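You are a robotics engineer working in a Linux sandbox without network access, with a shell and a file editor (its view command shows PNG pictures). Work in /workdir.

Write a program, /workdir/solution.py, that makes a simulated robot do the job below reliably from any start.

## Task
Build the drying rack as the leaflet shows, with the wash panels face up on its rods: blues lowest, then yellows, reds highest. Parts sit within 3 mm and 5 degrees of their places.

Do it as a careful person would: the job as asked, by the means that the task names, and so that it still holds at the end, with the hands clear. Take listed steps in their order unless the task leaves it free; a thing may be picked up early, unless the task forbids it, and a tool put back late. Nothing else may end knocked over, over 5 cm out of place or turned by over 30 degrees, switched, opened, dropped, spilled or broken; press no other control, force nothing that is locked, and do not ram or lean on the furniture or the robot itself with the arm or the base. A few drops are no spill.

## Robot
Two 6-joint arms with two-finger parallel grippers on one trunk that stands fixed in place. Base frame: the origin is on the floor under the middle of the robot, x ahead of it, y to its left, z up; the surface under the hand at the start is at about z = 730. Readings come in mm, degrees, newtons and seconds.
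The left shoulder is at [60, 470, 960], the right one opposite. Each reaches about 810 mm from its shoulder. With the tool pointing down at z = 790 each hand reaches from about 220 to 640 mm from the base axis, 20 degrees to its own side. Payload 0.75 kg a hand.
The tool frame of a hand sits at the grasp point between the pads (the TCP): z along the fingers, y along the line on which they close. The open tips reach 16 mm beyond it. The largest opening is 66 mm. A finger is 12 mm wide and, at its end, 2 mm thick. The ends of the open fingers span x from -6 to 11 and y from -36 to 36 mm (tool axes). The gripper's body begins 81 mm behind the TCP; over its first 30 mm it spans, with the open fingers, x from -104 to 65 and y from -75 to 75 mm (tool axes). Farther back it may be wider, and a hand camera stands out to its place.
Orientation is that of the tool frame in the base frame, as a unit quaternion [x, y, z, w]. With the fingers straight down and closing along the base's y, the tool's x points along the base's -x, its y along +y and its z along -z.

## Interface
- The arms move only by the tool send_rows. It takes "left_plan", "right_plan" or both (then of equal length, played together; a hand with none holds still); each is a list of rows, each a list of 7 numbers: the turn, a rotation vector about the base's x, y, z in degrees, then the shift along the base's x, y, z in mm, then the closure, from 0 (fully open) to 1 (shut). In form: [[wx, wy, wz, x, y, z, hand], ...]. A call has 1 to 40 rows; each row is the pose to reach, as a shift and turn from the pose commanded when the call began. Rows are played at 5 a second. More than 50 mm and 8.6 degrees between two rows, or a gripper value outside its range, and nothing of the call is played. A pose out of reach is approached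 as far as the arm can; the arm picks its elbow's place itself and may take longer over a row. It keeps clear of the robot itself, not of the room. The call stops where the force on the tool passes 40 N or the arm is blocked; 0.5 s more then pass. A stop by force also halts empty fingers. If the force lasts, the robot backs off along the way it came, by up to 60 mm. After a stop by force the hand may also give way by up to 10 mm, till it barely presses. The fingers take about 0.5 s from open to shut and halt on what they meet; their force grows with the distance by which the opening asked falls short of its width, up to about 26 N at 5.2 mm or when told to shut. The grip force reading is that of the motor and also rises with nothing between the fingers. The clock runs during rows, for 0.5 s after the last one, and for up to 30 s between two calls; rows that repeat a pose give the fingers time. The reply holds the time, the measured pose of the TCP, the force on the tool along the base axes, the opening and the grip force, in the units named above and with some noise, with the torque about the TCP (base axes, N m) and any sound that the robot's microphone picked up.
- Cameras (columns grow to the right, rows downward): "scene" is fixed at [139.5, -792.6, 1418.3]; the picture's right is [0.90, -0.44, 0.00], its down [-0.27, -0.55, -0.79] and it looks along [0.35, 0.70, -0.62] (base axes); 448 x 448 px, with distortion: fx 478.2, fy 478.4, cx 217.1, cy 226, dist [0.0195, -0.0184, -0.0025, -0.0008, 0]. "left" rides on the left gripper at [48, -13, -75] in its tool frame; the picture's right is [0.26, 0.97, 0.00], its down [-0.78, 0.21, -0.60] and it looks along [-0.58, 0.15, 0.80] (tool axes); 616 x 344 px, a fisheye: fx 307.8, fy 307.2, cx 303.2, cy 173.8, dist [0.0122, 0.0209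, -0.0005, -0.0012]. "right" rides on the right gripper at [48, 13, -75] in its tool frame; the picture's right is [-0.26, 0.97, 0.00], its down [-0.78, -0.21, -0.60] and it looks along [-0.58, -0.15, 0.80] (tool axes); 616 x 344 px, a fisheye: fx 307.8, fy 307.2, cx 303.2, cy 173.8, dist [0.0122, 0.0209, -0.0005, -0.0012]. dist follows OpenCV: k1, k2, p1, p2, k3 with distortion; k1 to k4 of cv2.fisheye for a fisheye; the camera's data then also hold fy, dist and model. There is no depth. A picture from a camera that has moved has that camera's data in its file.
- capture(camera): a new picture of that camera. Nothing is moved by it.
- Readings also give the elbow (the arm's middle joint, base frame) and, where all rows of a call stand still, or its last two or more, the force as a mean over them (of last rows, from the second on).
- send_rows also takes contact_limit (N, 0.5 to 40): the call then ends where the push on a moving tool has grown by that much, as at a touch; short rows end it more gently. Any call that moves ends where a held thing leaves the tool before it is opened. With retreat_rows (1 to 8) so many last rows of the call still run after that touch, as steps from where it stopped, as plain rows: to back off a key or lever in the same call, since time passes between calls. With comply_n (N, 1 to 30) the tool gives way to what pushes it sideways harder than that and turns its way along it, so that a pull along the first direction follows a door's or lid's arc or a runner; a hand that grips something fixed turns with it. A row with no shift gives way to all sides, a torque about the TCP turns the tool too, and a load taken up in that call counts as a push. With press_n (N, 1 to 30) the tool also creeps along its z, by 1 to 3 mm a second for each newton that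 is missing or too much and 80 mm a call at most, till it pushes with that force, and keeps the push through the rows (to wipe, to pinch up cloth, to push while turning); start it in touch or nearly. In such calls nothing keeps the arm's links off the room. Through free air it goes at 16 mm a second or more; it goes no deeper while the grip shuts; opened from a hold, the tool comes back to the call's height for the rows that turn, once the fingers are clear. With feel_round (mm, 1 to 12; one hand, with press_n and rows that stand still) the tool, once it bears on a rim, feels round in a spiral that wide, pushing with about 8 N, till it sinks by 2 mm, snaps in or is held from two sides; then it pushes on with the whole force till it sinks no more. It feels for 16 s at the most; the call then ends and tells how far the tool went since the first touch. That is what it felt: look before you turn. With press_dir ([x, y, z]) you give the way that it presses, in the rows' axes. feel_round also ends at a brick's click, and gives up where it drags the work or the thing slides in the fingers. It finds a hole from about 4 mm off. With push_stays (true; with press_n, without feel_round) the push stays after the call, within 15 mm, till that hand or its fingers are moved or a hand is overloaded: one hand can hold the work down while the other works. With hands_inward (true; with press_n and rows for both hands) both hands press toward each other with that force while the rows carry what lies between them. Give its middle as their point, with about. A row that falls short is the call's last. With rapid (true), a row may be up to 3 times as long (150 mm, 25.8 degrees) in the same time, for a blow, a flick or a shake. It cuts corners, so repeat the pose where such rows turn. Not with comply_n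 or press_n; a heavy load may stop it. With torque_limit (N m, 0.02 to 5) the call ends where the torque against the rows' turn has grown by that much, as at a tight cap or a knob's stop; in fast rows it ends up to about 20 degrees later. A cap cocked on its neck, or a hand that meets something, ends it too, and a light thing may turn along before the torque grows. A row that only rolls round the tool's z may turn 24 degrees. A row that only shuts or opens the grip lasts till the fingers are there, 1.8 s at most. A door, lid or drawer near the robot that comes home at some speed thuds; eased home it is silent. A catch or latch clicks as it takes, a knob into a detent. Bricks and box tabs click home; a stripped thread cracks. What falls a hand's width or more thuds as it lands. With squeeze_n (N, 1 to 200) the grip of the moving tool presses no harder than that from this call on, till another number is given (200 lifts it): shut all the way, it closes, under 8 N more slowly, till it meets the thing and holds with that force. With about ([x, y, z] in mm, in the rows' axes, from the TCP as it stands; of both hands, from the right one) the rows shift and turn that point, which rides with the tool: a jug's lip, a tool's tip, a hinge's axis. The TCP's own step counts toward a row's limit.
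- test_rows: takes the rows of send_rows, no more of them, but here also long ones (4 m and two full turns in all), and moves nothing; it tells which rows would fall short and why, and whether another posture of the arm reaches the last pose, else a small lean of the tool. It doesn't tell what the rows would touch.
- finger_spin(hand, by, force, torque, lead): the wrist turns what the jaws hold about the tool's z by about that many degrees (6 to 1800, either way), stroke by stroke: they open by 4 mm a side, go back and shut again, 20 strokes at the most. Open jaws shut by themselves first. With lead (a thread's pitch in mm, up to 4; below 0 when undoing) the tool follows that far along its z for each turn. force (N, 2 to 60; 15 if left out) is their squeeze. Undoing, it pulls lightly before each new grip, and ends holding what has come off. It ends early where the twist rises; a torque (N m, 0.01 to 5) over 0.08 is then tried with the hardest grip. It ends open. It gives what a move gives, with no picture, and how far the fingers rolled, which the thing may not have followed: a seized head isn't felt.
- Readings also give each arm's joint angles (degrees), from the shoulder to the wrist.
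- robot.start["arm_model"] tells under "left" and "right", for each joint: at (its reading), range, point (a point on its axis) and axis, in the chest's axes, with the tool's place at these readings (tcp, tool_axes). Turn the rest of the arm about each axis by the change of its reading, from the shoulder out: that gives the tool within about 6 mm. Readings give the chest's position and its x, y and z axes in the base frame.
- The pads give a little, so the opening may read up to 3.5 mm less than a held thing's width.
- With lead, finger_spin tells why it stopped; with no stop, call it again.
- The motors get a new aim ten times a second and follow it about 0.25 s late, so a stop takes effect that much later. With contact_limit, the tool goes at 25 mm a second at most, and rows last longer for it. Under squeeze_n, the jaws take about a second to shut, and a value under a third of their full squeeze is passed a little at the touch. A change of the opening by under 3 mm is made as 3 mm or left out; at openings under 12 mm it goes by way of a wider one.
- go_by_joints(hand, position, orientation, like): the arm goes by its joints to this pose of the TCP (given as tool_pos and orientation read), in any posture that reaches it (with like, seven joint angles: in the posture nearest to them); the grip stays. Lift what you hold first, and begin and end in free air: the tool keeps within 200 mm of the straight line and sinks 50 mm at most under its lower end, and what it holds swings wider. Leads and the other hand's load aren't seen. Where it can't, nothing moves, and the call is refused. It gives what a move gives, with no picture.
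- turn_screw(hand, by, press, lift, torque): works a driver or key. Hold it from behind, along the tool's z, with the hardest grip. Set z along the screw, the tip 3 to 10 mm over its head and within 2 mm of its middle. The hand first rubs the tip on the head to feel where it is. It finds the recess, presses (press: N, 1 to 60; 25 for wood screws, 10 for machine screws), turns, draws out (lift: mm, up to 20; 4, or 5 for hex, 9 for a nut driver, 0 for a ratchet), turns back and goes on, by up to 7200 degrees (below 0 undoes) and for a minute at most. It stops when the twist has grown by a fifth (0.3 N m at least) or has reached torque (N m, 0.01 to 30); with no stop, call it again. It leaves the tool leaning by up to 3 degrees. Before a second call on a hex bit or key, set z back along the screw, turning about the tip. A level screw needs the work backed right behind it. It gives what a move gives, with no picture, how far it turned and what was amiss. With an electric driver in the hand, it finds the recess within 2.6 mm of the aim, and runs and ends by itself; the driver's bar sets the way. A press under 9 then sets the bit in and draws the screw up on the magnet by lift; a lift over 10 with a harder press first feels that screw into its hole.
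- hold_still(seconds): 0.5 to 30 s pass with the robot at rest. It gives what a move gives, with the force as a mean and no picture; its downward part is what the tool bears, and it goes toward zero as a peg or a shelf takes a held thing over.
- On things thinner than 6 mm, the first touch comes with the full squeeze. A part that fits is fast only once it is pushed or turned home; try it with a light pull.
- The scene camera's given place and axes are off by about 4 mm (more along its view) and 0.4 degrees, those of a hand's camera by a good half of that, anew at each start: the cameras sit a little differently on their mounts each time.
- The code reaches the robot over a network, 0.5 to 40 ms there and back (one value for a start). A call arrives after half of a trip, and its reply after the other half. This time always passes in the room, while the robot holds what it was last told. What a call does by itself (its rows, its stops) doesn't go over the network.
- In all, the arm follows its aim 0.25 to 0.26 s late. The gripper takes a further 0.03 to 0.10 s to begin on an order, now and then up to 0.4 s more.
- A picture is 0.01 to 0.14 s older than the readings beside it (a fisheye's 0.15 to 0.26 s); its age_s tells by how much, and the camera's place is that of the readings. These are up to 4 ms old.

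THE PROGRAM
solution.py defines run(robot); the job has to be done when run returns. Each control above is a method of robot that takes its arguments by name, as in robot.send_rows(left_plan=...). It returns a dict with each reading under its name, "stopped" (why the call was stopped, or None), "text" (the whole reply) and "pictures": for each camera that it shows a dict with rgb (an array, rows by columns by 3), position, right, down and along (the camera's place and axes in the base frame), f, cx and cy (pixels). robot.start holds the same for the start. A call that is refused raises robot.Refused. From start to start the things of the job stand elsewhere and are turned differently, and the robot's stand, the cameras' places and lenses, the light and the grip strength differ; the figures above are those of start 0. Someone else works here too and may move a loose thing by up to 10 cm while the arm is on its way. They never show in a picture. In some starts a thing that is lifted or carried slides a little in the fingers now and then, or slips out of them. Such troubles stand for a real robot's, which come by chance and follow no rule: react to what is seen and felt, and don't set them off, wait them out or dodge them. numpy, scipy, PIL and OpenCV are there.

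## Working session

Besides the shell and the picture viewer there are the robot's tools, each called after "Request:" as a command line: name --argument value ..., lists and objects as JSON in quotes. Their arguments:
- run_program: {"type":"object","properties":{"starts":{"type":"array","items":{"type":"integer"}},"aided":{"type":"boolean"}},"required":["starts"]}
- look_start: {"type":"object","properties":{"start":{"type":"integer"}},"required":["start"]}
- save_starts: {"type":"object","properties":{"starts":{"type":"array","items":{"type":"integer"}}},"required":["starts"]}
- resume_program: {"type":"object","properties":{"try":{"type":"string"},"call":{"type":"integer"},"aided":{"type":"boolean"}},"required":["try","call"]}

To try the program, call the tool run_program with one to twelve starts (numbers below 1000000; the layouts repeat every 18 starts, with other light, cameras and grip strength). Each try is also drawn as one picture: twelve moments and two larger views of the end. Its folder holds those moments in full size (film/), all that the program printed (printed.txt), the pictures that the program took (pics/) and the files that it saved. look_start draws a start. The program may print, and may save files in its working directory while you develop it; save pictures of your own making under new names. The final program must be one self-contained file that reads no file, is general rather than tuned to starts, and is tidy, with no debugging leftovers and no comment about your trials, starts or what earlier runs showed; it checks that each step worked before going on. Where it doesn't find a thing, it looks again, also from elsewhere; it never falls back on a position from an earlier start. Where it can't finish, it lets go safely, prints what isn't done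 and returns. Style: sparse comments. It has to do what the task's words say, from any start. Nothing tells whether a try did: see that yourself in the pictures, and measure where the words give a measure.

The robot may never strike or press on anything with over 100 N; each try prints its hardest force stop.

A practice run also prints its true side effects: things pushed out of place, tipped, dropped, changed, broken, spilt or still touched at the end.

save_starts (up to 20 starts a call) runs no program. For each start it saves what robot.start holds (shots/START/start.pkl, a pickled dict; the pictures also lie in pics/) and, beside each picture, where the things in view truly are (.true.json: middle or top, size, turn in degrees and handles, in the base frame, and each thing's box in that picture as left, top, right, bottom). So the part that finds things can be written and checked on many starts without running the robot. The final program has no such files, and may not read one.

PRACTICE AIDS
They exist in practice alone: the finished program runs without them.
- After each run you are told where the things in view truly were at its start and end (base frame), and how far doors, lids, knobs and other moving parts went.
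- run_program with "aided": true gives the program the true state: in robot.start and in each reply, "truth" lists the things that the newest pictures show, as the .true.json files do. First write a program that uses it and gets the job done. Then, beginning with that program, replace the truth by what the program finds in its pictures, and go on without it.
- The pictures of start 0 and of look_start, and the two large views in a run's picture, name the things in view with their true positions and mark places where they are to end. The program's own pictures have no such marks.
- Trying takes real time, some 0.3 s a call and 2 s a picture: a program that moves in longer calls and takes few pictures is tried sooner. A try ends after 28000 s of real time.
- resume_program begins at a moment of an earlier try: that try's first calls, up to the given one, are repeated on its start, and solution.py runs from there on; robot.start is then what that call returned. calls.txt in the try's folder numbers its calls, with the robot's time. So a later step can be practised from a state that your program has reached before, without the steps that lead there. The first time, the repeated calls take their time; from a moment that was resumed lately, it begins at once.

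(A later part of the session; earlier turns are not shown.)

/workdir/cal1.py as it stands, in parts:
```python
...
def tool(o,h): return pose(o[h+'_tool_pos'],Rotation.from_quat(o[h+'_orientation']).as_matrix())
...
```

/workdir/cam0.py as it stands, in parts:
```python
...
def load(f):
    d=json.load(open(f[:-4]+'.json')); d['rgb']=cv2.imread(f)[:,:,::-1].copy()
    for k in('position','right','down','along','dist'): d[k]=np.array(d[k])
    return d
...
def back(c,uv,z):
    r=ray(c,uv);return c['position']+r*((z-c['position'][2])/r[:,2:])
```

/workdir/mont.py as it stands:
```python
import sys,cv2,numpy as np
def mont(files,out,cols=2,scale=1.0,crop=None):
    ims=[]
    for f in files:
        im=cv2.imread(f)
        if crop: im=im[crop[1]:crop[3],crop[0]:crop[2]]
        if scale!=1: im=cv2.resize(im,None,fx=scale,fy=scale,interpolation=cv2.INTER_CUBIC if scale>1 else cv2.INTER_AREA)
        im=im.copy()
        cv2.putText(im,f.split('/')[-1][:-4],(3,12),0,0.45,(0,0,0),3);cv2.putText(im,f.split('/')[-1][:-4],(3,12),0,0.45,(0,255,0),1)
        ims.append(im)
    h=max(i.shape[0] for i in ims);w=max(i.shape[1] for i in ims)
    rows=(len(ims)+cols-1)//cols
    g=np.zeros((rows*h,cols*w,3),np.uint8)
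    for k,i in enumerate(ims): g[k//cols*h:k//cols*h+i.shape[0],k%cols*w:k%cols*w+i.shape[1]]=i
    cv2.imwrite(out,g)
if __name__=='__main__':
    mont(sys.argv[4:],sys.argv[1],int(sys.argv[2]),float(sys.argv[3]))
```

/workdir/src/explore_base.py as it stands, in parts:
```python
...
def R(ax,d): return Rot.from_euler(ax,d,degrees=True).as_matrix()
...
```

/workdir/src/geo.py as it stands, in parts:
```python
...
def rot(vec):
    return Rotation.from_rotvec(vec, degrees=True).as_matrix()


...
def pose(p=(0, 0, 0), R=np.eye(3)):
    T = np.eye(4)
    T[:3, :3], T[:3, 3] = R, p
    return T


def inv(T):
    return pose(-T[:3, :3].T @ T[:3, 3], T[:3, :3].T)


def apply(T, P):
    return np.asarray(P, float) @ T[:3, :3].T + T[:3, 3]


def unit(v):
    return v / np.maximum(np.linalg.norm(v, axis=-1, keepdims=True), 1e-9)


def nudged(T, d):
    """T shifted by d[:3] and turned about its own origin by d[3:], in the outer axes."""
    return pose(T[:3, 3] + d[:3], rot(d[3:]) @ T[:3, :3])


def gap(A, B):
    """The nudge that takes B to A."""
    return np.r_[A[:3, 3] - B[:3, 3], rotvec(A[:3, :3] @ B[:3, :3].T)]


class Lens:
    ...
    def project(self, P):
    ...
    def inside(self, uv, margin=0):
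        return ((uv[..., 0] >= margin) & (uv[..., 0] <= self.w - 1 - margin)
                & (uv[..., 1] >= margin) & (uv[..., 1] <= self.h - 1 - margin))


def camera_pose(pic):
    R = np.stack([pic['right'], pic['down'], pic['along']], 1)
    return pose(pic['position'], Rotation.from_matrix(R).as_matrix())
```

```bash
cd /workdir; cat > cal_eng.py <<'EOF'
# calibration-only edge engine with free shape parameters
import sys; sys.path.insert(0,'src')
from geo import *
from cal1 import fk,jac,tool
import pickle
from scipy.optimize import least_squares
P0=dict(mx0=275,mx1=600,my0=-475,my1=390,bx=509,by=-40,bl=70,bw=110,bz=754,px=52,py=90,pr=4,ph=9,
        sh=38,nx=30,nw=6,nd=11,spx=52,spr=3.5,rz=753.5,rr=5,rl=106,pz=755,c1x=389,c1y=42,c2x=389,c2y=-123,cl=65,cw=8,ch=14)
def box_edges(lo,hi,skip_bottom=False):
    lo=np.array(lo,float);hi=np.array(hi,float);E=[]
    for a in range(3):
        b,c=(a+1)%3,(a+2)%3
        for sb in(0,1):
            for sc in (0,1):
                p=lo.copy();p[b]=(lo,hi)[sb][b];p[c]=(lo,hi)[sc][c];q=p.copy();q[a]=hi[a]
                if skip_bottom and a!=2 and p[2]==lo[2]: continue
                E.append((p,q,np.eye(3)[b]*(2*sb-1),np.eye(3)[c]*(2*sc-1)))
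    return E
def prism_edges(prof,hw):
    E=[];n=len(prof);prof=np.array(prof,float)
    N=[unit(np.array([(prof[(i+1)%n]-prof[i])[1],0,-(prof[(i+1)%n]-prof[i])[0]])) for i in range(n)]
    for i in range(n):
        a,b=prof[i],prof[(i+1)%n]
        for s in(-1,1): E.append((np.array([a[0],s*hw,a[1]]),np.array([b[0],s*hw,b[1]]),N[i],Y*s))
        E.append((np.array([a[0],-hw,a[1]]),np.array([a[0],hw,a[1]]),N[i],N[i-1]))
    return E
def side(P):
    h=P['sh'];a=P['nx']+P['nw'];b=P['nx']-P['nw'];d=h-P['nd']
    prof=[(-65,0),(65,0),(65,h),(a,h),(a,d),(b,d),(b,h),(-b,h),(-b,d),(-a,d),(-a,h),(-65,h)]
    boxes=[((-65,-8,0),(65,8,d)),((-65,-8,d),(-a,8,h)),((-b,-8,d),(b,8,h)),((a,-8,d),(65,8,h))]
    cyl=[(np.array([s*P['spx'],0,h]),np.array([s*P['spx'],0,45.5]),P['spr']) for s in(-1,1)]
    return prism_edges(prof,8),boxes,cyl
def blk(lo,hi,**k): return box_edges(lo,hi,**k),[(lo,hi)],[]
def scene(P,things):
    x0=min(t['centre'][0] for t in things if t['name']=='rack rod')-300
    y0=max(t['centre'][1] for t in things if t['name']=='rack rod')-240
    O=pose((x0,y0,0));S=[]
    S.append(('mat',O,*blk((P['mx0'],P['my0'],730),(P['mx1'],P['my1'],742),skip_bottom=True)))
    e,b,_=blk((-P['bl'],-P['bw'],742),(P['bl'],P['bw'],P['bz']))
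    S.append(('base',O@pose((P['bx'],P['by'],0)),e,b,[(np.array([i*P['px'],j*P['py'],P['bz']]),np.array([i*P['px'],j*P['py'],P['bz']+P['ph']-1.5]),P['pr']) for i in(-1,1) for j in(-1,1)]))
    for x,y in((300,240),(340,240),(380,240),(420,240),(300,-45),(340,-45)):
        S.append(('rod',O@pose((x,y,P['rz'])),[],[((-4,-105,-4),(4,105,4))],[(-Y*P['rl'],Y*P['rl'],P['rr'])]))
    for x in(364,516):
        for y in(-245,-330,-415): S.append(('panel',O@pose((x,y,P['pz'])),[e for e in box_edges((-58,-26,-4),(58,26,0)) if e[0][2]==0],[((-58,-26,-4),(58,26,0))],[]))
    for c in('c1','c2'): S.append(('cap',O@pose((P[c+'x'],P[c+'y'],742)),*blk((-P['cw'],-P['cl'],0),(P['cw'],P['cl'],P['ch']))))
    for t in things:
        if t['name']=='notched side' and t['tilt']==0:
            S.append(('side',pose((*t['centre'][:2],742),rot(Z*(t['yaw']+90))),*side(P)))
    return S
def samples(S,eye,counts=None):
    """points, tangents, facing flag, names"""
    A=[];Tg=[];F=[];Nm=[];cn=[];k=0
    for name,T,E,B,C in S:
        e=apply(inv(T),eye);pts=[];tg=[];f=[]
        segs=[(p,q,max((e-p)@n1,(e-p)@n2)>0) for p,q,n1,n2 in E]
        for p,q,r in C:
            a=unit(q-p);v=(e-p)-a*((e-p)@a);d=np.linalg.norm(v);v/=d;w=np.cross(a,v)
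            for s in(-1,1):
                o=r*(v*r/d+s*w*np.sqrt(1-(r/d)**2));segs.append((p+o,q+o,True))
        for p,q,fa in segs:
            n=counts[k] if counts else max(2,int(np.linalg.norm(q-p)/(10 if name=='mat' else 5)));k+=1;cn.append(n)
            t=((np.arange(n)+.8)/(n+.6))[:,None];pts.append(p+(q-p)*t);tg.append(np.tile(unit(q-p),(n,1)));f+= [fa]*n
        A.append(apply(T,np.vstack(pts)));Tg.append(np.vstack(tg)@T[:3,:3].T);F+=f;Nm+=[name]*len(f)
    return np.vstack(A),np.vstack(Tg),np.array(F),np.array(Nm),cn
def hidden(S,eye,A):
    h=np.zeros(len(A),bool)
    for name,T,E,B,C in S:
        Ti=inv(T);e=apply(Ti,eye);d=apply(Ti,A)-e;d=np.where(np.abs(d)<1e-9,1e-9,d)
        for lo,hi in B:
            t0=(np.array(lo)+.15-e)/d;t1=(np.array(hi)-.15-e)/d
            n=np.minimum(t0,t1).max(1);f=np.maximum(t0,t1).min(1)
            h|=(n<f)&(n<1)&(f>0)
    return h
def prep(pic,mask):
    im=pic['rgb'].astype(np.float32)
    return dict(im=cv2.GaussianBlur(im,(0,0),.8),mask=mask,lens=Lens(pic),rgb=pic['rgb'])
def visible(V,S,C):
    A,Tg,F,Nm,cn=samples(S,C[:3,3]);Ci=inv(C);Pc=apply(Ci,A);uv=V['lens'].project(Pc)
    ok=F&V['lens'].inside(uv,3)&(Pc[:,2]>5);i=np.nonzero(ok)[0]
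    i=i[~V['mask'][uv[i,1].round().astype(int),uv[i,0].round().astype(int)]]
    i=i[~hidden(S,C[:3,3],A[i])]
    t=unit(V['lens'].project(apply(Ci,A[i]+Tg[i]*.1))-uv[i]);n=np.c_[-t[:,1],t[:,0]]
    return i,A[i],uv[i],n,Nm[i],cn
def profile(V,uv,n,W,step=.5):
    s=np.arange(-W-1,W+1.01,step);t=np.c_[n[:,1],-n[:,0]];acc=0
    for o in(-1.5,0,1.5):
        q=(uv[:,None]+n[:,None]*s[None,:,None]+o*t[:,None]).astype(np.float32)
        acc=acc+cv2.remap(V['im'],q[...,0],q[...,1],cv2.INTER_LINEAR,borderMode=cv2.BORDER_REPLICATE)/3
    g=np.linalg.norm(acc[:,2:]-acc[:,:-2],axis=2)/(2*step)
    return s[1:-1],g
def match(V,uv,n,W):
    s,g=profile(V,uv,n,W)
    pk=(g[:,1:-1]>=g[:,:-2])&(g[:,1:-1]>g[:,2:])&(g[:,1:-1]>4)
    sc=np.where(pk,np.sqrt(g[:,1:-1])*np.exp(-.5*(s[1:-1]/(W*.7))**2),0);j=sc.argmax(1)+1;r=np.arange(len(uv))
    a,b,c=g[r,j-1],g[r,j],g[r,j+1];d=s[j]+.5*.5*(a-c)/np.minimum(a-2*b+c,-1e-6)
    return d,sc.max(1)>0
def coarse(V,S,C,rng=7):
    i,A,uv,n,Nm,_=visible(V,S,C);Pc=apply(inv(C),A)
    im=cv2.GaussianBlur(np.sqrt(V['im']),(0,0),1.5);gx=cv2.Sobel(im,cv2.CV_32F,1,0)/8;gy=cv2.Sobel(im,cv2.CV_32F,0,1)/8
    ang=np.arange(8)*np.pi/8
    G=np.stack([np.linalg.norm(gx*np.cos(a)+gy*np.sin(a),axis=2) for a in ang]);G=G-np.roll(G,4,0);G=np.tanh(np.maximum(G,0)/.4);G[:,V['mask']]=.3
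    G=np.stack([cv2.GaussianBlur(g,(0,0),1.5) for g in G])
    b=np.round(np.arctan2(n[:,1],n[:,0])/(np.pi/8)).astype(int)%8
    w=np.where(np.isin(Nm,['mat','base']),2.,np.where(Nm=='side',.4,1))
    best=(-1,None)
    g=np.arange(-rng,rng+.01,.5)
    for rz in np.arange(-rng,rng+.01,1.):
        Rs=Rotation.from_rotvec([(a,c,rz) for a in g for c in g],degrees=True).as_matrix()
        u=V['lens'].project(np.einsum('nk,mkj->mnj',Pc,Rs));ins=V['lens'].inside(u);u=u.round().astype(int)
        sc=(np.where(ins,G[b[None],np.clip(u[...,1],0,343),np.clip(u[...,0],0,615)],.3)*w).sum(1)/w.sum()
        if sc.max()>best[0]: best=(sc.max(),Rs[sc.argmax()])
    return C@pose(R=best[1]),best[0]
def refine(V,S,C,Ws=(10,8,6,5,4,3,2.5,2,2)):
    for W in Ws:
        i,A,uv,n,Nm,_=visible(V,S,C);d,ok=match(V,uv,n,W);A,tgt,n=A[ok],(uv+n*d[:,None])[ok],n[ok]
        f=lambda x:np.r_[((V['lens'].project(apply(inv(nudged(C,x)),A))-tgt)*n).sum(1),x*.05]
        r=least_squares(f,np.zeros(6),loss='cauchy',f_scale=W/4,max_nfev=8);C=nudged(C,r.x)
    res=r.fun[:-6]
    return C,(np.abs(res)<1).sum()/len(ok),len(ok)
def draw(V,S,C,scale=2):
    im=cv2.resize(V['rgb'][:,:,::-1],None,fx=scale,fy=scale,interpolation=cv2.INTER_CUBIC)
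    i,A,uv,n,Nm,_=visible(V,S,C)
    for u in (uv+.5)*scale-.5: cv2.circle(im,(int(round(u[0]*16)),int(round(u[1]*16))),16,(0,255,0),-1,cv2.LINE_AA,4)
    return im
def loadrun(run):
    st,LOG=pickle.load(open(f'runs/{run}/log.pkl','rb'))
    caps=[e for e in LOG if e[0]=='cap'];masks={}
    for h in('left','right'):
        ims=[e[2]['rgb'].max(2) for e in caps if e[1]==h]
        if ims:
            m=(np.percentile(ims,85,axis=0)<95).astype(np.uint8)
            masks[h]=cv2.dilate(m,np.ones((9,9),np.uint8))>0
    th={(t['name'],tuple(t['centre'])):t for t in st['truth']}
    return st,caps,masks,list(th.values())
EOF
cat > cal2.py <<'EOF'
from cal_eng import *
np.set_printoptions(precision=1,suppress=True,linewidth=200)
run=sys.argv[1]
st,caps,masks,things=loadrun(run);S=scene(P0,things);out=[]
for k,e in enumerate(caps):
    h=e[1];V=prep(e[2],masks[h]);C0=camera_pose(e[2])
    C,sc=coarse(V,S,C0);C,fr,n=refine(V,S,C)
    T0=tool(e[3],h);T=C@inv(C0)@T0
    print(k,h[0],'%.2f %.2f %d'%(sc,fr,n),'tool err',gap(T,T0),'in tool',gap(inv(T0)@T,np.eye(4)),np.array(e[3][h+'_joint angles']).round()[[0,1,3,4,5,6]].astype(int))
    cv2.imwrite(f'v/fit{k:02d}.png',draw(V,S,C,1));out.append((C,fr,n))
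pickle.dump(out,open(f'runs/{run}/cams.pkl','wb'))
EOF
time python3 cal2.py 004_start0; python3 mont.py v/a.png 2 1 v/fit0[1-3].png v/fit2[3-5].png
```

```text
0 l 0.55 0.63 573 tool err [-8.1 -9.   2.3  0.6 -3.  -1.6] in tool [ -3.1 -10.6  -5.6  -2.1  -2.1   1.8] [ 28   7 124 -28  24   2]
1 l 0.61 0.64 767 tool err [-6.2 -1.6 -2.3  0.9 -4.3 -0.8] in tool [ 5.9 -2.3  2.3 -1.5 -4.1  0.9] [ 31  16 103   2  61  23]
2 l 0.65 0.49 1133 tool err [-2.7 -6.9 -3.9  2.1 -3.3  0.8] in tool [ 1.5 -7.4  3.5 -1.9 -3.1 -1.8] [ 49  50  38   7 108  49]
3 l 0.62 0.59 855 tool err [-1.5 -4.2  2.5  2.  -2.  -0.1] in tool [ 2.6 -3.8 -2.  -1.7 -2.  -1. ] [42 33 77 12 93 42]
4 l 0.55 0.61 980 tool err [-12.2  -8.9  -0.6   1.8  -5.2  -0.2] in tool [  0.7 -14.8  -3.   -5.1  -1.9   0.2] [ 40   4 115 -15  55  -2]
5 l 0.65 0.65 617 tool err [-7.6 -8.7  3.7 -0.4 -3.3 -1. ] in tool [-1.7 -9.9 -6.8 -1.4 -3.1  0.7] [ 65  36  66 -28  67  35]
6 l 0.69 0.63 852 tool err [-0.8 -9.3  6.6 -0.  -1.2  0.2] in tool [ 0.  -9.6 -6.1  0.1 -1.2 -0.2] [ 60  47  46 -12  77  67]
7 l 0.53 0.67 762 tool err [ -1.7 -13.3   7.6  -0.   -0.8  -1.7] in tool [  0.5 -13.5  -7.4   1.   -0.6   1.5] [ 50   6 114 -33  45  83]
8 l 0.56 0.57 571 tool err [-6.  -2.8  0.4  3.  -2.6  0.5] in tool [ 6.1 -2.1  1.4 -2.4 -3.  -1.1] [18 37 63 10 93 24]
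9 l 0.53 0.61 842 tool err [ -1.3 -10.    2.3   1.4  -2.3  -1.4] in tool [  1.1 -10.1  -2.4  -0.9  -2.3   1.8] [ 47  10 112 -13  48  58]
10 l 0.53 0.62 688 tool err [-7.7 -2.6  0.8  1.4 -3.9  0.2] in tool [ 7.8 -2.5 -0.5 -1.4 -3.9  0.1] [29 35 63  5 80 30]
11 l 0.59 0.55 1378 tool err [-2.2  0.7  0.3  2.3 -3.2 -0. ] in tool [ 0.7 -2.2 -0.2 -3.1  2.4  0. ] [ 25  21  88   3  72 -67]
12 l 0.64 0.51 999 tool err [-2.4 -5.1 -4.4  2.  -3.   0.5] in tool [ 0.8 -5.3  4.8 -2.  -2.8 -1. ] [50 46 52 11 92 46]/workdir/cal_eng.py:59: RuntimeWarning: invalid value encountered in sqrt
  o=r*(v*r/d+s*w*np.sqrt(1-(r/d)**2));segs.append((p+o,q+o,True))
Traceback (most recent call last):
  File "/workdir/cal2.py", line 7, in <module>
    C,sc=coarse(V,S,C0);C,fr,n=refine(V,S,C)
         ~~~~~~^^^^^^^^
  File "/workdir/cal_eng.py", line 98, in coarse
    i,A,uv,n,Nm,_=visible(V,S,C);Pc=apply(inv(C),A)
                  ~~~~~~~^^^^^^^
  File "/workdir/cal_eng.py", line 78, in visible
    A,Tg,F,Nm,cn=samples(S,C[:3,3]);Ci=inv(C);Pc=apply(Ci,A);uv=V['lens'].project(Pc)
                 ~~~~~~~^^^^^^^^^^^
  File "/workdir/cal_eng.py", line 61, in samples
    n=counts[k] if counts else max(2,int(np.linalg.norm(q-p)/(10 if name=='mat' else 5)));k+=1;cn.append(n)
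                                     ~~~^^^^^^^^^^^^^^^^^^^^^^^^^^^^^^^^^^^^^^^^^^^^^^^^
ValueError: cannot convert float NaN to integer

real	0m18.320s
user	0m17.162s
sys	0m1.298s
[ WARN:0@0.020] global loadsave.cpp:275 findDecoder imread_('v/fit2[3-5].png'): can't open/read file: check file path/integrity
Traceback (most recent call last):
  File "/workdir/mont.py", line 17, in <module>
    mont(sys.argv[4:],sys.argv[1],int(sys.argv[2]),float(sys.argv[3]))
    ~~~~^^^^^^^^^^^^^^^^^^^^^^^^^^^^^^^^^^^^^^^^^^^^^^^^^^^^^^^^^^^^^^
  File "/workdir/mont.py", line 8, in mont
    im=im.copy()
       ^^^^^^^
AttributeError: 'NoneType' object has no attribute 'copy'
```

View /workdir/v/a.png

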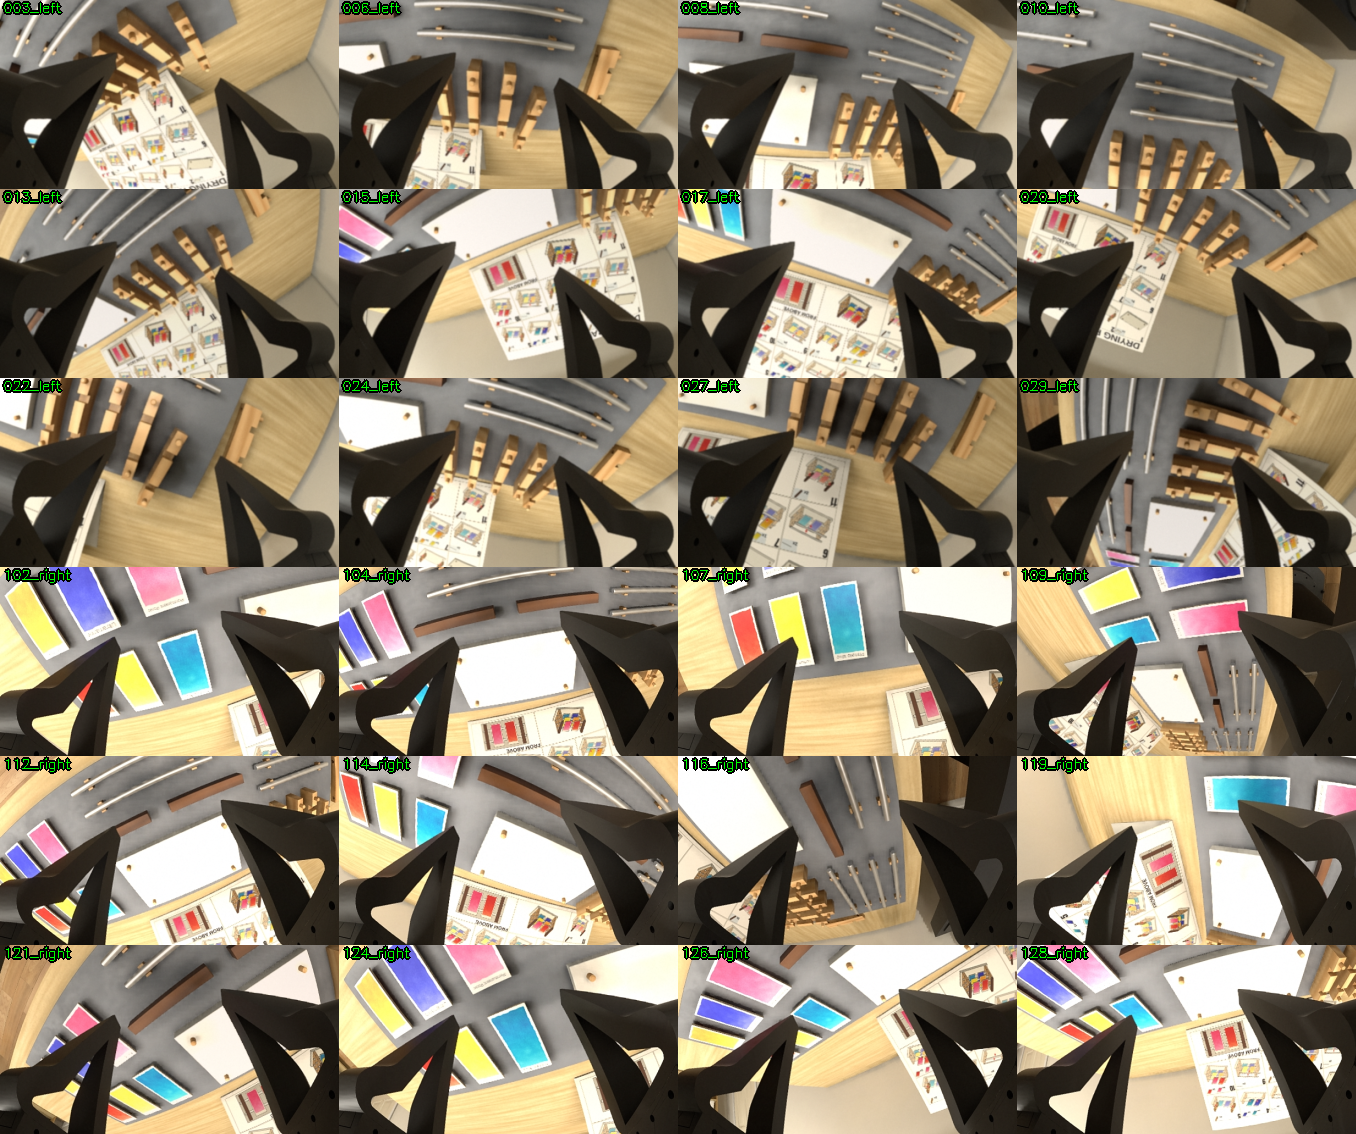

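```bash
cd /workdir; sed -i 's/d=np.linalg.norm(v);v\/=d;w=/d=np.linalg.norm(v);v\/=d;d=max(d,r*1.01);w=/' cal_eng.py; export OMP_NUM_THREADS=1 OPENBLAS_NUM_THREADS=1; (python3 cal2.py 004_start3 > v/c3.txt; python3 cal2.py 004_start6 > v/c6.txt) & sleep 1; wait; python3 cal2.py 004_start0 > v/c0.txt; cut -c1-62 v/c0.txt | tail -31 | awk 'NR%2==0'; python3 mont.py v/a.png 2 1 v/fit0[1-3].png v/fit2[3-5].png
```

```text
14 l 0.44 0.57 670 tool err [-5.9 -3.7  0.3  1.1 -3.5 -0.2] in
16 l 0.61 0.44 323 tool err [-1.9 -5.4  9.6  2.9 -2.8 -0.3] in
18 l 0.61 0.64 1019 tool err [ 1.7 -0.4  0.1  3.  -2.9  0.2] i
20 l 0.57 0.60 893 tool err [-3.8 -5.7  0.8  0.9 -3.4 -0.6] in
22 r 0.72 0.84 408 tool err [ 1.5  1.1  3.6  2.9  0.5 -1.9] in
24 r 0.74 0.86 298 tool err [ 1.6  1.6  1.7  2.7 -0.2 -0.9] in
26 r 0.63 0.64 889 tool err [ 2.4  3.9  7.4  2.6  2.1 -1.3] in
28 r 0.63 0.70 999 tool err [-0.5  4.6  7.4  3.   0.7 -1.2] in
30 r 0.59 0.72 615 tool err [-1.7  1.8  5.4  2.9  1.2 -1.4] in
32 r 0.67 0.85 477 tool err [-3.2 -1.6 -0.5  2.4  1.9 -1.3] in
34 r 0.61 0.64 1236 tool err [ 1.9  6.6  0.   3.5 -0.3 -1.4] i
36 r 0.79 0.89 253 tool err [-1.   0.   2.2  2.7 -0.  -1.6] in
38 r 0.68 0.72 279 tool err [ 8.2  2.8  4.7  3.2  3.8 -0.5] in
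40 r 0.65 0.71 759 tool err [ 0.4  2.1  4.8  2.7  1.5 -1.2] in
42 r 0.66 0.76 651 tool err [-0.2  2.1  2.4  2.7  1.1 -1.7] in
```

View /workdir/v/a.png

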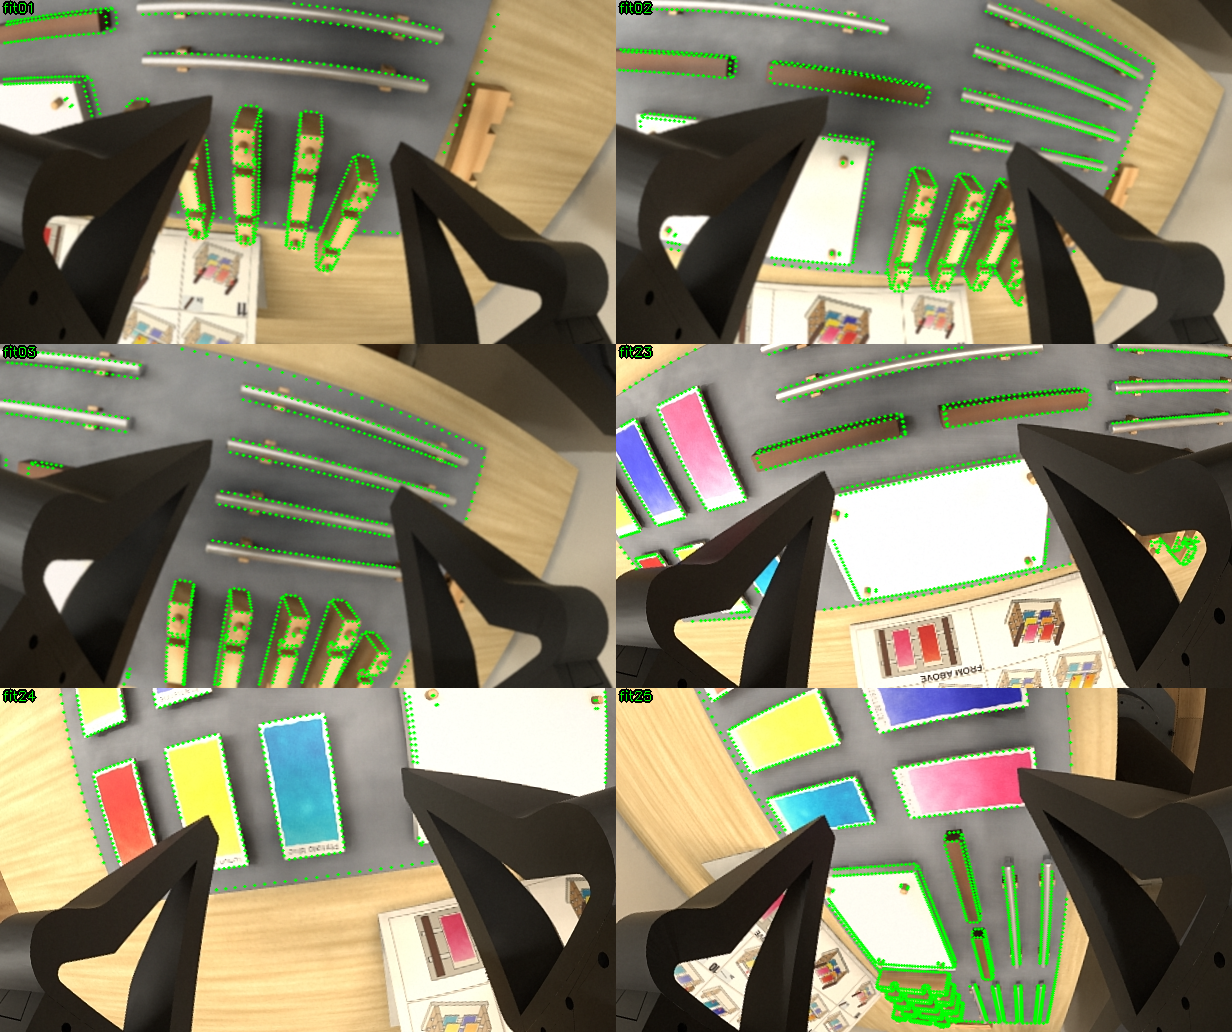

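```bash
cd /workdir; cat > cal3.py <<'EOF'
from cal_eng import *
np.set_printoptions(precision=1,suppress=True,linewidth=200)
runs=['004_start0','004_start3','004_start6'];D=[]
for run in runs:
    st,caps,masks,things=loadrun(run);cams=pickle.load(open(f'runs/{run}/cams.pkl','rb'))
    for e,c in zip(caps,cams):
        if c[1]>.45: D.append([prep(e[2],masks[e[1]]),c[0],things,run])
print(len(D));D=D[::2]
P=dict(P0,bx=505,by=-40,mx1=602);keys=[k for k in P if k not in('rl',)]
for W in(7,5,4,3,2.5,2,2):
    H=np.eye(len(keys))*.3;g=np.zeros(len(keys));back=[];SS={}
    for d in D:
        V,C,things,run=d
        if run not in SS: SS[run]=[scene(P,things)]+[scene(dict(P,**{k:P[k]+.05}),things) for k in keys]
        S=SS[run][0]
        i,A,uv,n,Nm,cn=visible(V,S,C);dd,ok=match(V,uv,n,W);i,A,uv,n,dd=i[ok],A[ok],uv[ok],n[ok],dd[ok]
        f=lambda C,A:((V['lens'].project(apply(inv(C),A))-uv)*n).sum(1)
        Jc=np.stack([f(nudged(C,np.eye(6)[j]*.01),A)/.01 for j in range(6)],1)
        Jp=np.stack([f(C,samples(s,C[:3,3],cn)[0][i])/.05 for s in SS[run][1:]],1)
        w=1/(1+(dd/(W/3))**2)
        Hcc=Jc.T@(Jc*w[:,None])+np.eye(6)*.01;Hcp=Jc.T@(Jp*w[:,None]);gc=Jc.T@(w*dd);Hi=np.linalg.inv(Hcc)
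        H+=Jp.T@(Jp*w[:,None])-Hcp.T@Hi@Hcp;g+=Jp.T@(w*dd)-Hcp.T@Hi@gc;back.append((Hi,Hcp,gc))
    x=np.linalg.solve(H,g)*1.3
    for d,(Hi,Hcp,gc) in zip(D,back): d[1]=nudged(d[1],Hi@(gc-Hcp@x))
    for k,v in zip(keys,x): P[k]=round(float(P[k]+v),2)
    if W<3: print(W,P,flush=True)
pickle.dump(P,open('P.pkl','wb'))
EOF
time python3 cal3.py
```

```text
130
2.5 {'mx0': 275.08, 'mx1': 603.39, 'my0': -473.18, 'my1': 384.21, 'bx': 505.36, 'by': -44.16, 'bl': 70.08, 'bw': 110.8, 'bz': 758.59, 'px': 52.15, 'py': 90.3, 'pr': 3.61, 'ph': 9.0, 'sh': 35.39, 'nx': 27.98, 'nw': 5.46, 'nd': 10.87, 'spx': 51.89, 'spr': 3.94, 'rz': 748.17, 'rr': 3.12, 'rl': 106, 'pz': 754.4, 'c1x': 388.07, 'c1y': 37.38, 'c2x': 388.04, 'c2y': -126.87, 'cl': 64.96, 'cw': 7.86, 'ch': 17.46}
2 {'mx0': 275.09, 'mx1': 603.42, 'my0': -473.29, 'my1': 384.19, 'bx': 505.21, 'by': -44.55, 'bl': 70.02, 'bw': 110.49, 'bz': 758.79, 'px': 52.09, 'py': 90.21, 'pr': 3.72, 'ph': 9.0, 'sh': 35.35, 'nx': 27.98, 'nw': 5.46, 'nd': 10.84, 'spx': 51.91, 'spr': 3.97, 'rz': 748.17, 'rr': 3.12, 'rl': 106, 'pz': 754.5, 'c1x': 388.05, 'c1y': 37.25, 'c2x': 388.03, 'c2y': -126.95, 'cl': 64.93, 'cw': 7.85, 'ch': 17.51}
2 {'mx0': 275.11, 'mx1': 603.42, 'my0': -473.35, 'my1': 384.18, 'bx': 505.09, 'by': -44.89, 'bl': 69.97, 'bw': 110.19, 'bz': 758.95, 'px': 52.07, 'py': 90.07, 'pr': 3.73, 'ph': 9.0, 'sh': 35.32, 'nx': 27.98, 'nw': 5.46, 'nd': 10.83, 'spx': 51.93, 'spr': 3.97, 'rz': 748.17, 'rr': 3.12, 'rl': 106, 'pz': 754.55, 'c1x': 388.05, 'c1y': 37.13, 'c2x': 388.03, 'c2y': -127.0, 'cl': 64.91, 'cw': 7.85, 'ch': 17.54}
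real	1m31.842s
user	1m34.120s
sys	0m0.400s
```

```bash
cd /workdir; cat > cal4.py <<'EOF'
from cal_eng import *
P=pickle.load(open('P.pkl','rb'));P.update(bz=759.5,by=-45,bx=505,ph=11,sh=35.5)
for run in sys.argv[1:]:
    st,caps,masks,things=loadrun(run);cams=pickle.load(open(f'runs/{run}/cams.pkl','rb'));S=scene(P,things)
    S=[s if s[0]!='rod' else (s[0],s[1]@pose((0,0,5.3)),[],s[3],[(-Y*1e-3,Y*1e-3,5)]) for s in S];out=[]
    for e,c in zip(caps,cams):
        V=prep(e[2],masks[e[1]]);C,fr,n=refine(V,S,c[0],Ws=(6,4,3,2,2,2))
        i,A,uv,nn,Nm,cn=visible(V,S,C)
        f=lambda C:((V['lens'].project(apply(inv(C),A))-uv)*nn).sum(1)
        Jc=np.stack([f(nudged(C,np.eye(6)[j]*.01))/.01 for j in range(6)],1)
        out.append((C,fr,n,Jc.T@Jc/10))
    pickle.dump(out,open(f'runs/{run}/cams2.pkl','wb'));print(np.round([o[1] for o in out],2))
EOF
export OMP_NUM_THREADS=1; python3 cal4.py 004_start0 004_start3 & python3 cal4.py 004_start6; wait
cat > cal5.py <<'EOF'
from cal_eng import *
np.set_printoptions(precision=2,suppress=True,linewidth=200)
J6=[0,1,3,4,5,6]
def axes(m,q):
    T=pose((0,0,960));out=[]
    for a,p,d in zip(m['axis'],m['point'],np.array(q)-m['at']):
        a=np.array(a);p=np.array(p)
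        if not a.any(): continue
        out.append((T[:3,:3]@a,apply(T,p)));R=rot(unit(a)*d);T=T@pose(p-R@p,R)
    return out
def grav(m,q):
    ax=axes(m,q);T=fk(m,q);sh,el,wr=ax[1][1],ax[2][1],ax[4][1]
    ms=[(0.9,(sh+el)/2,1),(0.9,(el+wr)/2,2),(.8,apply(T,(-8,0,-120)),5)]
    return np.array([sum(mm*9.81e-3*(np.cross(c-p,-Z)@a) for mm,c,lk in ms if lk>=j) for j,(a,p) in enumerate(ax)])
if __name__=='__main__':
  for run in ['004_start0','004_start3','004_start6']:
    st,caps,masks,things=loadrun(run);cams=pickle.load(open(f'runs/{run}/cams2.pkl','rb'))
    for h in('left','right'):
        m=st['arm_model'][h];D=[(e,c) for e,c in zip(caps,cams) if e[1]==h and c[1]>.55]
        mount=inv(tool(D[0][0][3],h))@camera_pose(D[0][0][2])
        def res(x,mode,raw=False):
            r=[]
            for e,c in D:
                q=np.array(e[3][h+'_joint angles']);dq=np.zeros(7);dq[J6]=x[:6]
                if mode>0: dq[J6]+=x[12:18]*grav(m,q)
                C=fk(m,q+dq)@inv(fk(m,q))@camera_pose(e[2])@pose(x[6:9],rot(x[9:12]))
                if mode>1: C=pose(x[18:21],rot(x[21:24]))@C
                d=gap(c[0],C)
                r.append(d if raw else np.linalg.cholesky(np.linalg.inv(np.linalg.inv(c[3])+np.diag([.3]*3+[.003]*3))).T@d)
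            return np.array(r) if raw else np.r_[np.concatenate(r),x[6:9]/3,x[9:12]/.3,x[:6]*.1,x[12:]*.1]
        for mode in(0,1,2):
            r=least_squares(res,np.zeros(24),args=(mode,),loss='soft_l1');R=res(r.x,mode,True)
            print(run[-6:],h[0],len(D),mode,'rms',np.sqrt((R**2).mean(0)),'off',r.x[:6],*(('mount',r.x[6:12],'sag',r.x[12:18]) if mode==1 else ()))
EOF
python3 cal5.py
```

```text
[0.93 0.91 0.9  0.89 0.9  0.95 0.93 0.87 0.94 0.92 0.91 0.92 0.95 0.91 0.85 0.92 0.89 0.92 0.9  0.91 0.88 0.89 0.95 0.96 0.85 0.94 0.94 0.9  0.94 0.98 0.94 0.99 0.98 0.86 0.89 1.   0.93 0.88 0.91
 0.96 0.96 0.98 0.98 0.95]
[0.88 0.83 0.89 0.88 0.89 0.89 0.86 0.87 0.88 0.89 0.9  0.89 0.9  0.9  0.84 0.9  0.58 0.86 0.91 0.87 0.85 0.92 0.97 0.96 0.96 0.88 0.95 0.96 0.89 0.94 0.97 0.97 0.99 0.96 0.9  0.92 1.   0.9  0.89
 0.95 0.97 0.96 0.98 0.96]
[0.93 0.92 0.86 0.91 0.92 0.9  0.89 0.92 0.93 0.86 0.89 0.59 0.91 0.89 0.91 0.9  0.93 0.92 0.91 0.91 0.96 0.89 0.81 0.95 0.97 0.96 0.79 0.99 0.89 0.86 0.97 0.96 0.95 0.98 0.99 0.95 0.94 0.99 0.88
 0.97 0.84 0.95 0.96 1.  ]
start0 l 22 0 rms [0.95 1.83 0.66 0.18 0.22 0.08] off [ 1.34 -0.08  0.38 -3.03 -1.49  2.06]
start0 l 22 1 rms [0.87 1.88 0.61 0.18 0.24 0.09] off [ 1.35 -0.46  0.72 -3.02 -1.57  2.09] mount [-1.43 -2.84 -3.2   0.11  0.09  0.08] sag [-0.    0.04 -0.07 -0.54  0.27  1.53]
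start0 l 22 2 rms [0.72 1.76 0.36 0.14 0.19 0.06] off [ 1.58  0.08 -0.11 -3.   -1.46  1.63]
start0 r 22 0 rms [0.69 1.17 1.26 0.12 0.14 0.13] off [-0.45 -1.05  0.89  2.51 -1.35  0.09]
start0 r 22 1 rms [0.67 1.04 1.17 0.12 0.15 0.1 ] off [-0.49 -1.49  1.34  2.47 -1.23  0.04] mount [-1.6   1.25  1.48  0.07  0.15  0.11] sag [-0.    0.06 -0.14  0.89 -0.09  0.03]
start0 r 22 2 rms [0.35 0.24 0.41 0.05 0.07 0.09] off [ 0.82 -0.5  -0.04  2.11 -1.04  0.04]
start3 l 22 0 rms [0.55 1.51 0.55 0.08 0.15 0.07] off [ 0.24  0.19 -0.1  -0.94  0.05 -2.37]
start3 l 22 1 rms [0.57 1.49 0.59 0.06 0.17 0.06] off [ 0.23  0.23 -0.25 -0.91  0.   -2.37] mount [ 0.13  1.5  -2.22 -0.32  0.25  0.18] sag [-0.   -0.    0.05 -0.59 -0.23  0.19]
start3 l 22 2 rms [0.44 1.54 0.31 0.05 0.13 0.04] off [-0.54  0.51 -0.12 -0.76 -0.03 -2.33]
start3 r 22 0 rms [0.35 0.38 0.39 0.09 0.07 0.08] off [ 0.12  0.   -0.21 -0.24  0.29  3.15]
start3 r 22 1 rms [0.36 0.34 0.38 0.08 0.08 0.07] off [ 0.11  0.02 -0.8  -0.26  0.27  3.13] mount [ 0.63 -0.34  3.31 -0.13 -0.04 -0.04] sag [-0.   -0.01  0.19  0.43 -0.03 -3.18]
start3 r 22 2 rms [0.3  0.33 0.32 0.07 0.06 0.07] off [ 0.35 -0.35 -0.22 -0.37  0.3   3.2 ]
start6 l 22 0 rms [0.89 1.27 0.74 0.14 0.16 0.08] off [ 0.83 -0.43  0.63 -1.22 -1.66 -2.86]
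start6 l 22 1 rms [0.75 1.28 0.51 0.15 0.12 0.09] off [ 0.82 -1.04  0.46 -1.21 -1.83 -2.88] mount [ 0.33 -1.52 -0.1   0.05  0.09  0.06] sag [-0.    0.05  0.13 -0.21 -0.09 -1.79]
start6 l 22 2 rms [0.5  0.42 0.33 0.09 0.09 0.08] off [ 1.4   0.1  -0.77 -1.28 -1.62 -3.32]
start6 r 22 0 rms [0.6  0.87 0.47 0.06 0.12 0.08] off [-0.06 -0.53  0.52  1.02 -1.04 -0.74]
start6 r 22 1 rms [0.59 0.85 0.37 0.08 0.12 0.07] off [-0.08 -0.99  0.95  1.   -0.99 -0.76] mount [ 1.8  -0.41 -0.42 -0.08  0.08  0.05] sag [-0.    0.05 -0.11  0.48 -0.18  0.62]
start6 r 22 2 rms [0.59 0.15 0.3  0.04 0.14 0.03] off [ 0.61  0.02 -0.39  0.83 -0.78 -0.95]
```

```bash
cd /workdir; cat > cal6.py <<'EOF'
from cal5 import *
for run in ['004_start0','004_start3','004_start6']:
    st,caps,masks,things=loadrun(run);cams=pickle.load(open(f'runs/{run}/cams2.pkl','rb'))
    _,LOG=pickle.load(open(f'runs/{run}/log.pkl','rb'));lag=[];last={h:np.array(st[h+'_joint angles']) for h in('left','right')}
    for e in LOG:
        if e[0]=='go':
            h=e[1];o=e[4];m=st['arm_model'][h];q=np.array(o[h+'_joint angles'])
            dq=np.linalg.solve(jac(m,q),gap(pose(e[2],e[3]),tool(o,h)));mv=(q-last[h])[J6];last[h]=q
        else: lag.append((dq,mv))
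    for h in('left','right'):
        m=st['arm_model'][h];D=[(e,c,l) for e,c,l in zip(caps,cams,lag) if e[1]==h and c[1]>.75]
        def res(x,mode,raw=False):
            r=[]
            for e,c,l in D:
                q=np.array(e[3][h+'_joint angles']);dq=np.zeros(7);dq[J6]=x[:6]+x[12:18]*grav(m,q)
                if mode==1: dq[J6]+=x[18:24]*np.tanh(l[0]/.1)
                if mode==2: dq[J6]+=x[18:24]*np.tanh(l[1]/1)
                if mode==3: dq[J6]+=x[18:24]*l[0]
                C=fk(m,q+dq)@inv(fk(m,q))@camera_pose(e[2])@pose(x[6:9],rot(x[9:12]))
                C=nudged(C,np.r_[x[24:27],0,0,0])
                d=gap(c[0],C)
                r.append(d if raw else np.linalg.cholesky(np.linalg.inv(np.linalg.inv(c[3])+np.diag([.1]*3+[.002]*3))).T@d)
            return np.array(r) if raw else np.r_[np.concatenate(r),x[6:9]/3,x[9:12]/.3,x[:6]*.1,x[12:18]*np.array([9,1,1,3,3,9]),x[18:]*.1]
        for mode in(0,1,2,3):
            r=least_squares(res,np.zeros(27),args=(mode,),loss='soft_l1');R=res(r.x,mode,True)
            print(run[-6:],h[0],len(D),mode,'cost %.0f'%r.cost,'rms',np.sqrt((R**2).mean(0)),'bl',r.x[18:24],'base',r.x[24:27],*(('sag',r.x[13:15]) if mode==0 else ()))
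EOF
python3 cal6.py
```

```text
start0 l 21 0 cost 17 rms [0.61 0.44 0.52 0.09 0.17 0.06] bl [ 0.  0. -0.  0.  0. -0.] base [-5.03 -2.48  1.16] sag [ 0.   -0.01]
start0 l 21 1 cost 16 rms [0.6  0.43 0.52 0.09 0.16 0.06] bl [-0.01 -0.02 -0.01 -0.   -0.02 -0.02] base [-4.92 -2.49  0.89]
start0 l 21 2 cost 16 rms [0.61 0.43 0.52 0.09 0.16 0.06] bl [-0.01 -0.    0.02 -0.    0.   -0.03] base [-5.12 -2.37  1.07]
start0 l 21 3 cost 16 rms [0.61 0.45 0.56 0.09 0.16 0.07] bl [-0.02 -0.01  0.01 -0.01 -0.02 -0.02] base [-4.91 -2.49  1.16]
start0 r 22 0 cost 61 rms [0.95 0.64 1.06 0.13 0.23 0.09] bl [ 0. -0.  0.  0. -0. -0.] base [-3.46 -1.58 -0.71] sag [ 0.01 -0.12]
start0 r 22 1 cost 57 rms [0.91 0.63 1.08 0.12 0.22 0.09] bl [-0.04  0.01 -0.02 -0.02  0.06 -0.05] base [-3.39 -2.12 -0.76]
start0 r 22 2 cost 57 rms [0.9  0.61 1.01 0.14 0.22 0.1 ] bl [-0.   -0.07 -0.05 -0.03  0.01  0.01] base [-3.8  -1.61 -0.56]
start0 r 22 3 cost 56 rms [0.79 0.59 1.   0.12 0.2  0.08] bl [-0.09 -0.06 -0.04 -0.03  0.04 -0.07] base [-3.39 -2.32 -1.03]
start3 l 21 0 cost 25 rms [0.63 0.28 0.68 0.07 0.19 0.06] bl [ 0.  0. -0.  0. -0. -0.] base [ 1.28  0.51 -0.02] sag [0.01 0.  ]
start3 l 21 1 cost 23 rms [0.62 0.29 0.66 0.07 0.18 0.05] bl [-0.   -0.01 -0.01 -0.05 -0.04 -0.08] base [1.2  0.43 0.18]
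start3 l 21 2 cost 24 rms [0.62 0.28 0.66 0.06 0.18 0.05] bl [ 0.01 -0.01 -0.01 -0.01 -0.02 -0.02] base [ 1.24  0.35 -0.12]
start3 l 21 3 cost 25 rms [0.62 0.27 0.64 0.07 0.18 0.05] bl [ 0.01 -0.01 -0.02 -0.01 -0.04 -0.01] base [ 1.2   0.39 -0.14]
start3 r 22 0 cost 24 rms [0.34 0.38 0.38 0.08 0.08 0.08] bl [ 0. -0. -0.  0. -0.  0.] base [ 0.82 -0.65 -0.64] sag [0.   0.09]
start3 r 22 1 cost 23 rms [0.35 0.4  0.35 0.08 0.07 0.07] bl [-0.02 -0.    0.01 -0.02 -0.01 -0.01] base [ 0.91 -0.68 -0.88]
start3 r 22 2 cost 21 rms [0.33 0.33 0.32 0.08 0.07 0.07] bl [-0.   -0.04 -0.02 -0.02  0.02 -0.03] base [ 0.4  -0.67 -0.37]
start3 r 22 3 cost 21 rms [0.34 0.35 0.33 0.08 0.08 0.06] bl [-0.05 -0.04 -0.04 -0.1  -0.04 -0.03] base [ 0.17 -0.37 -1.07]
start6 l 22 0 cost 28 rms [0.6  0.45 0.41 0.1  0.13 0.08] bl [-0.  0. -0.  0. -0. -0.] base [-6.95 -0.84 -0.26] sag [-0.02  0.11]
start6 l 22 1 cost 25 rms [0.56 0.42 0.36 0.09 0.11 0.08] bl [-0.02  0.   -0.    0.02  0.08 -0.01] base [-6.47 -0.66 -0.84]
start6 l 22 2 cost 26 rms [0.6  0.44 0.42 0.09 0.13 0.07] bl [-0.   -0.01 -0.02 -0.02 -0.   -0.04] base [-6.95 -0.78 -0.43]
start6 l 22 3 cost 27 rms [0.61 0.44 0.42 0.09 0.13 0.08] bl [-0.03 -0.01 -0.   -0.08 -0.02 -0.05] base [-6.98 -0.83 -0.55]
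start6 r 22 0 cost 19 rms [0.72 0.25 0.34 0.05 0.17 0.04] bl [-0.  0.  0. -0.  0. -0.] base [-4.59 -0.91 -0.65] sag [ 0.   -0.06]
start6 r 22 1 cost 17 rms [0.7  0.22 0.34 0.05 0.16 0.04] bl [-0.01  0.    0.02  0.02  0.1  -0.  ] base [-4.55 -1.03 -0.76]
start6 r 22 2 cost 17 rms [0.68 0.21 0.32 0.06 0.17 0.04] bl [-0.01 -0.03 -0.02  0.    0.01  0.01] base [-4.64 -0.97 -0.51]
start6 r 22 3 cost 18 rms [0.7  0.23 0.33 0.05 0.17 0.04] bl [-0.01 -0.    0.01 -0.01  0.04 -0.01] base [-4.67 -0.99 -0.73]
```

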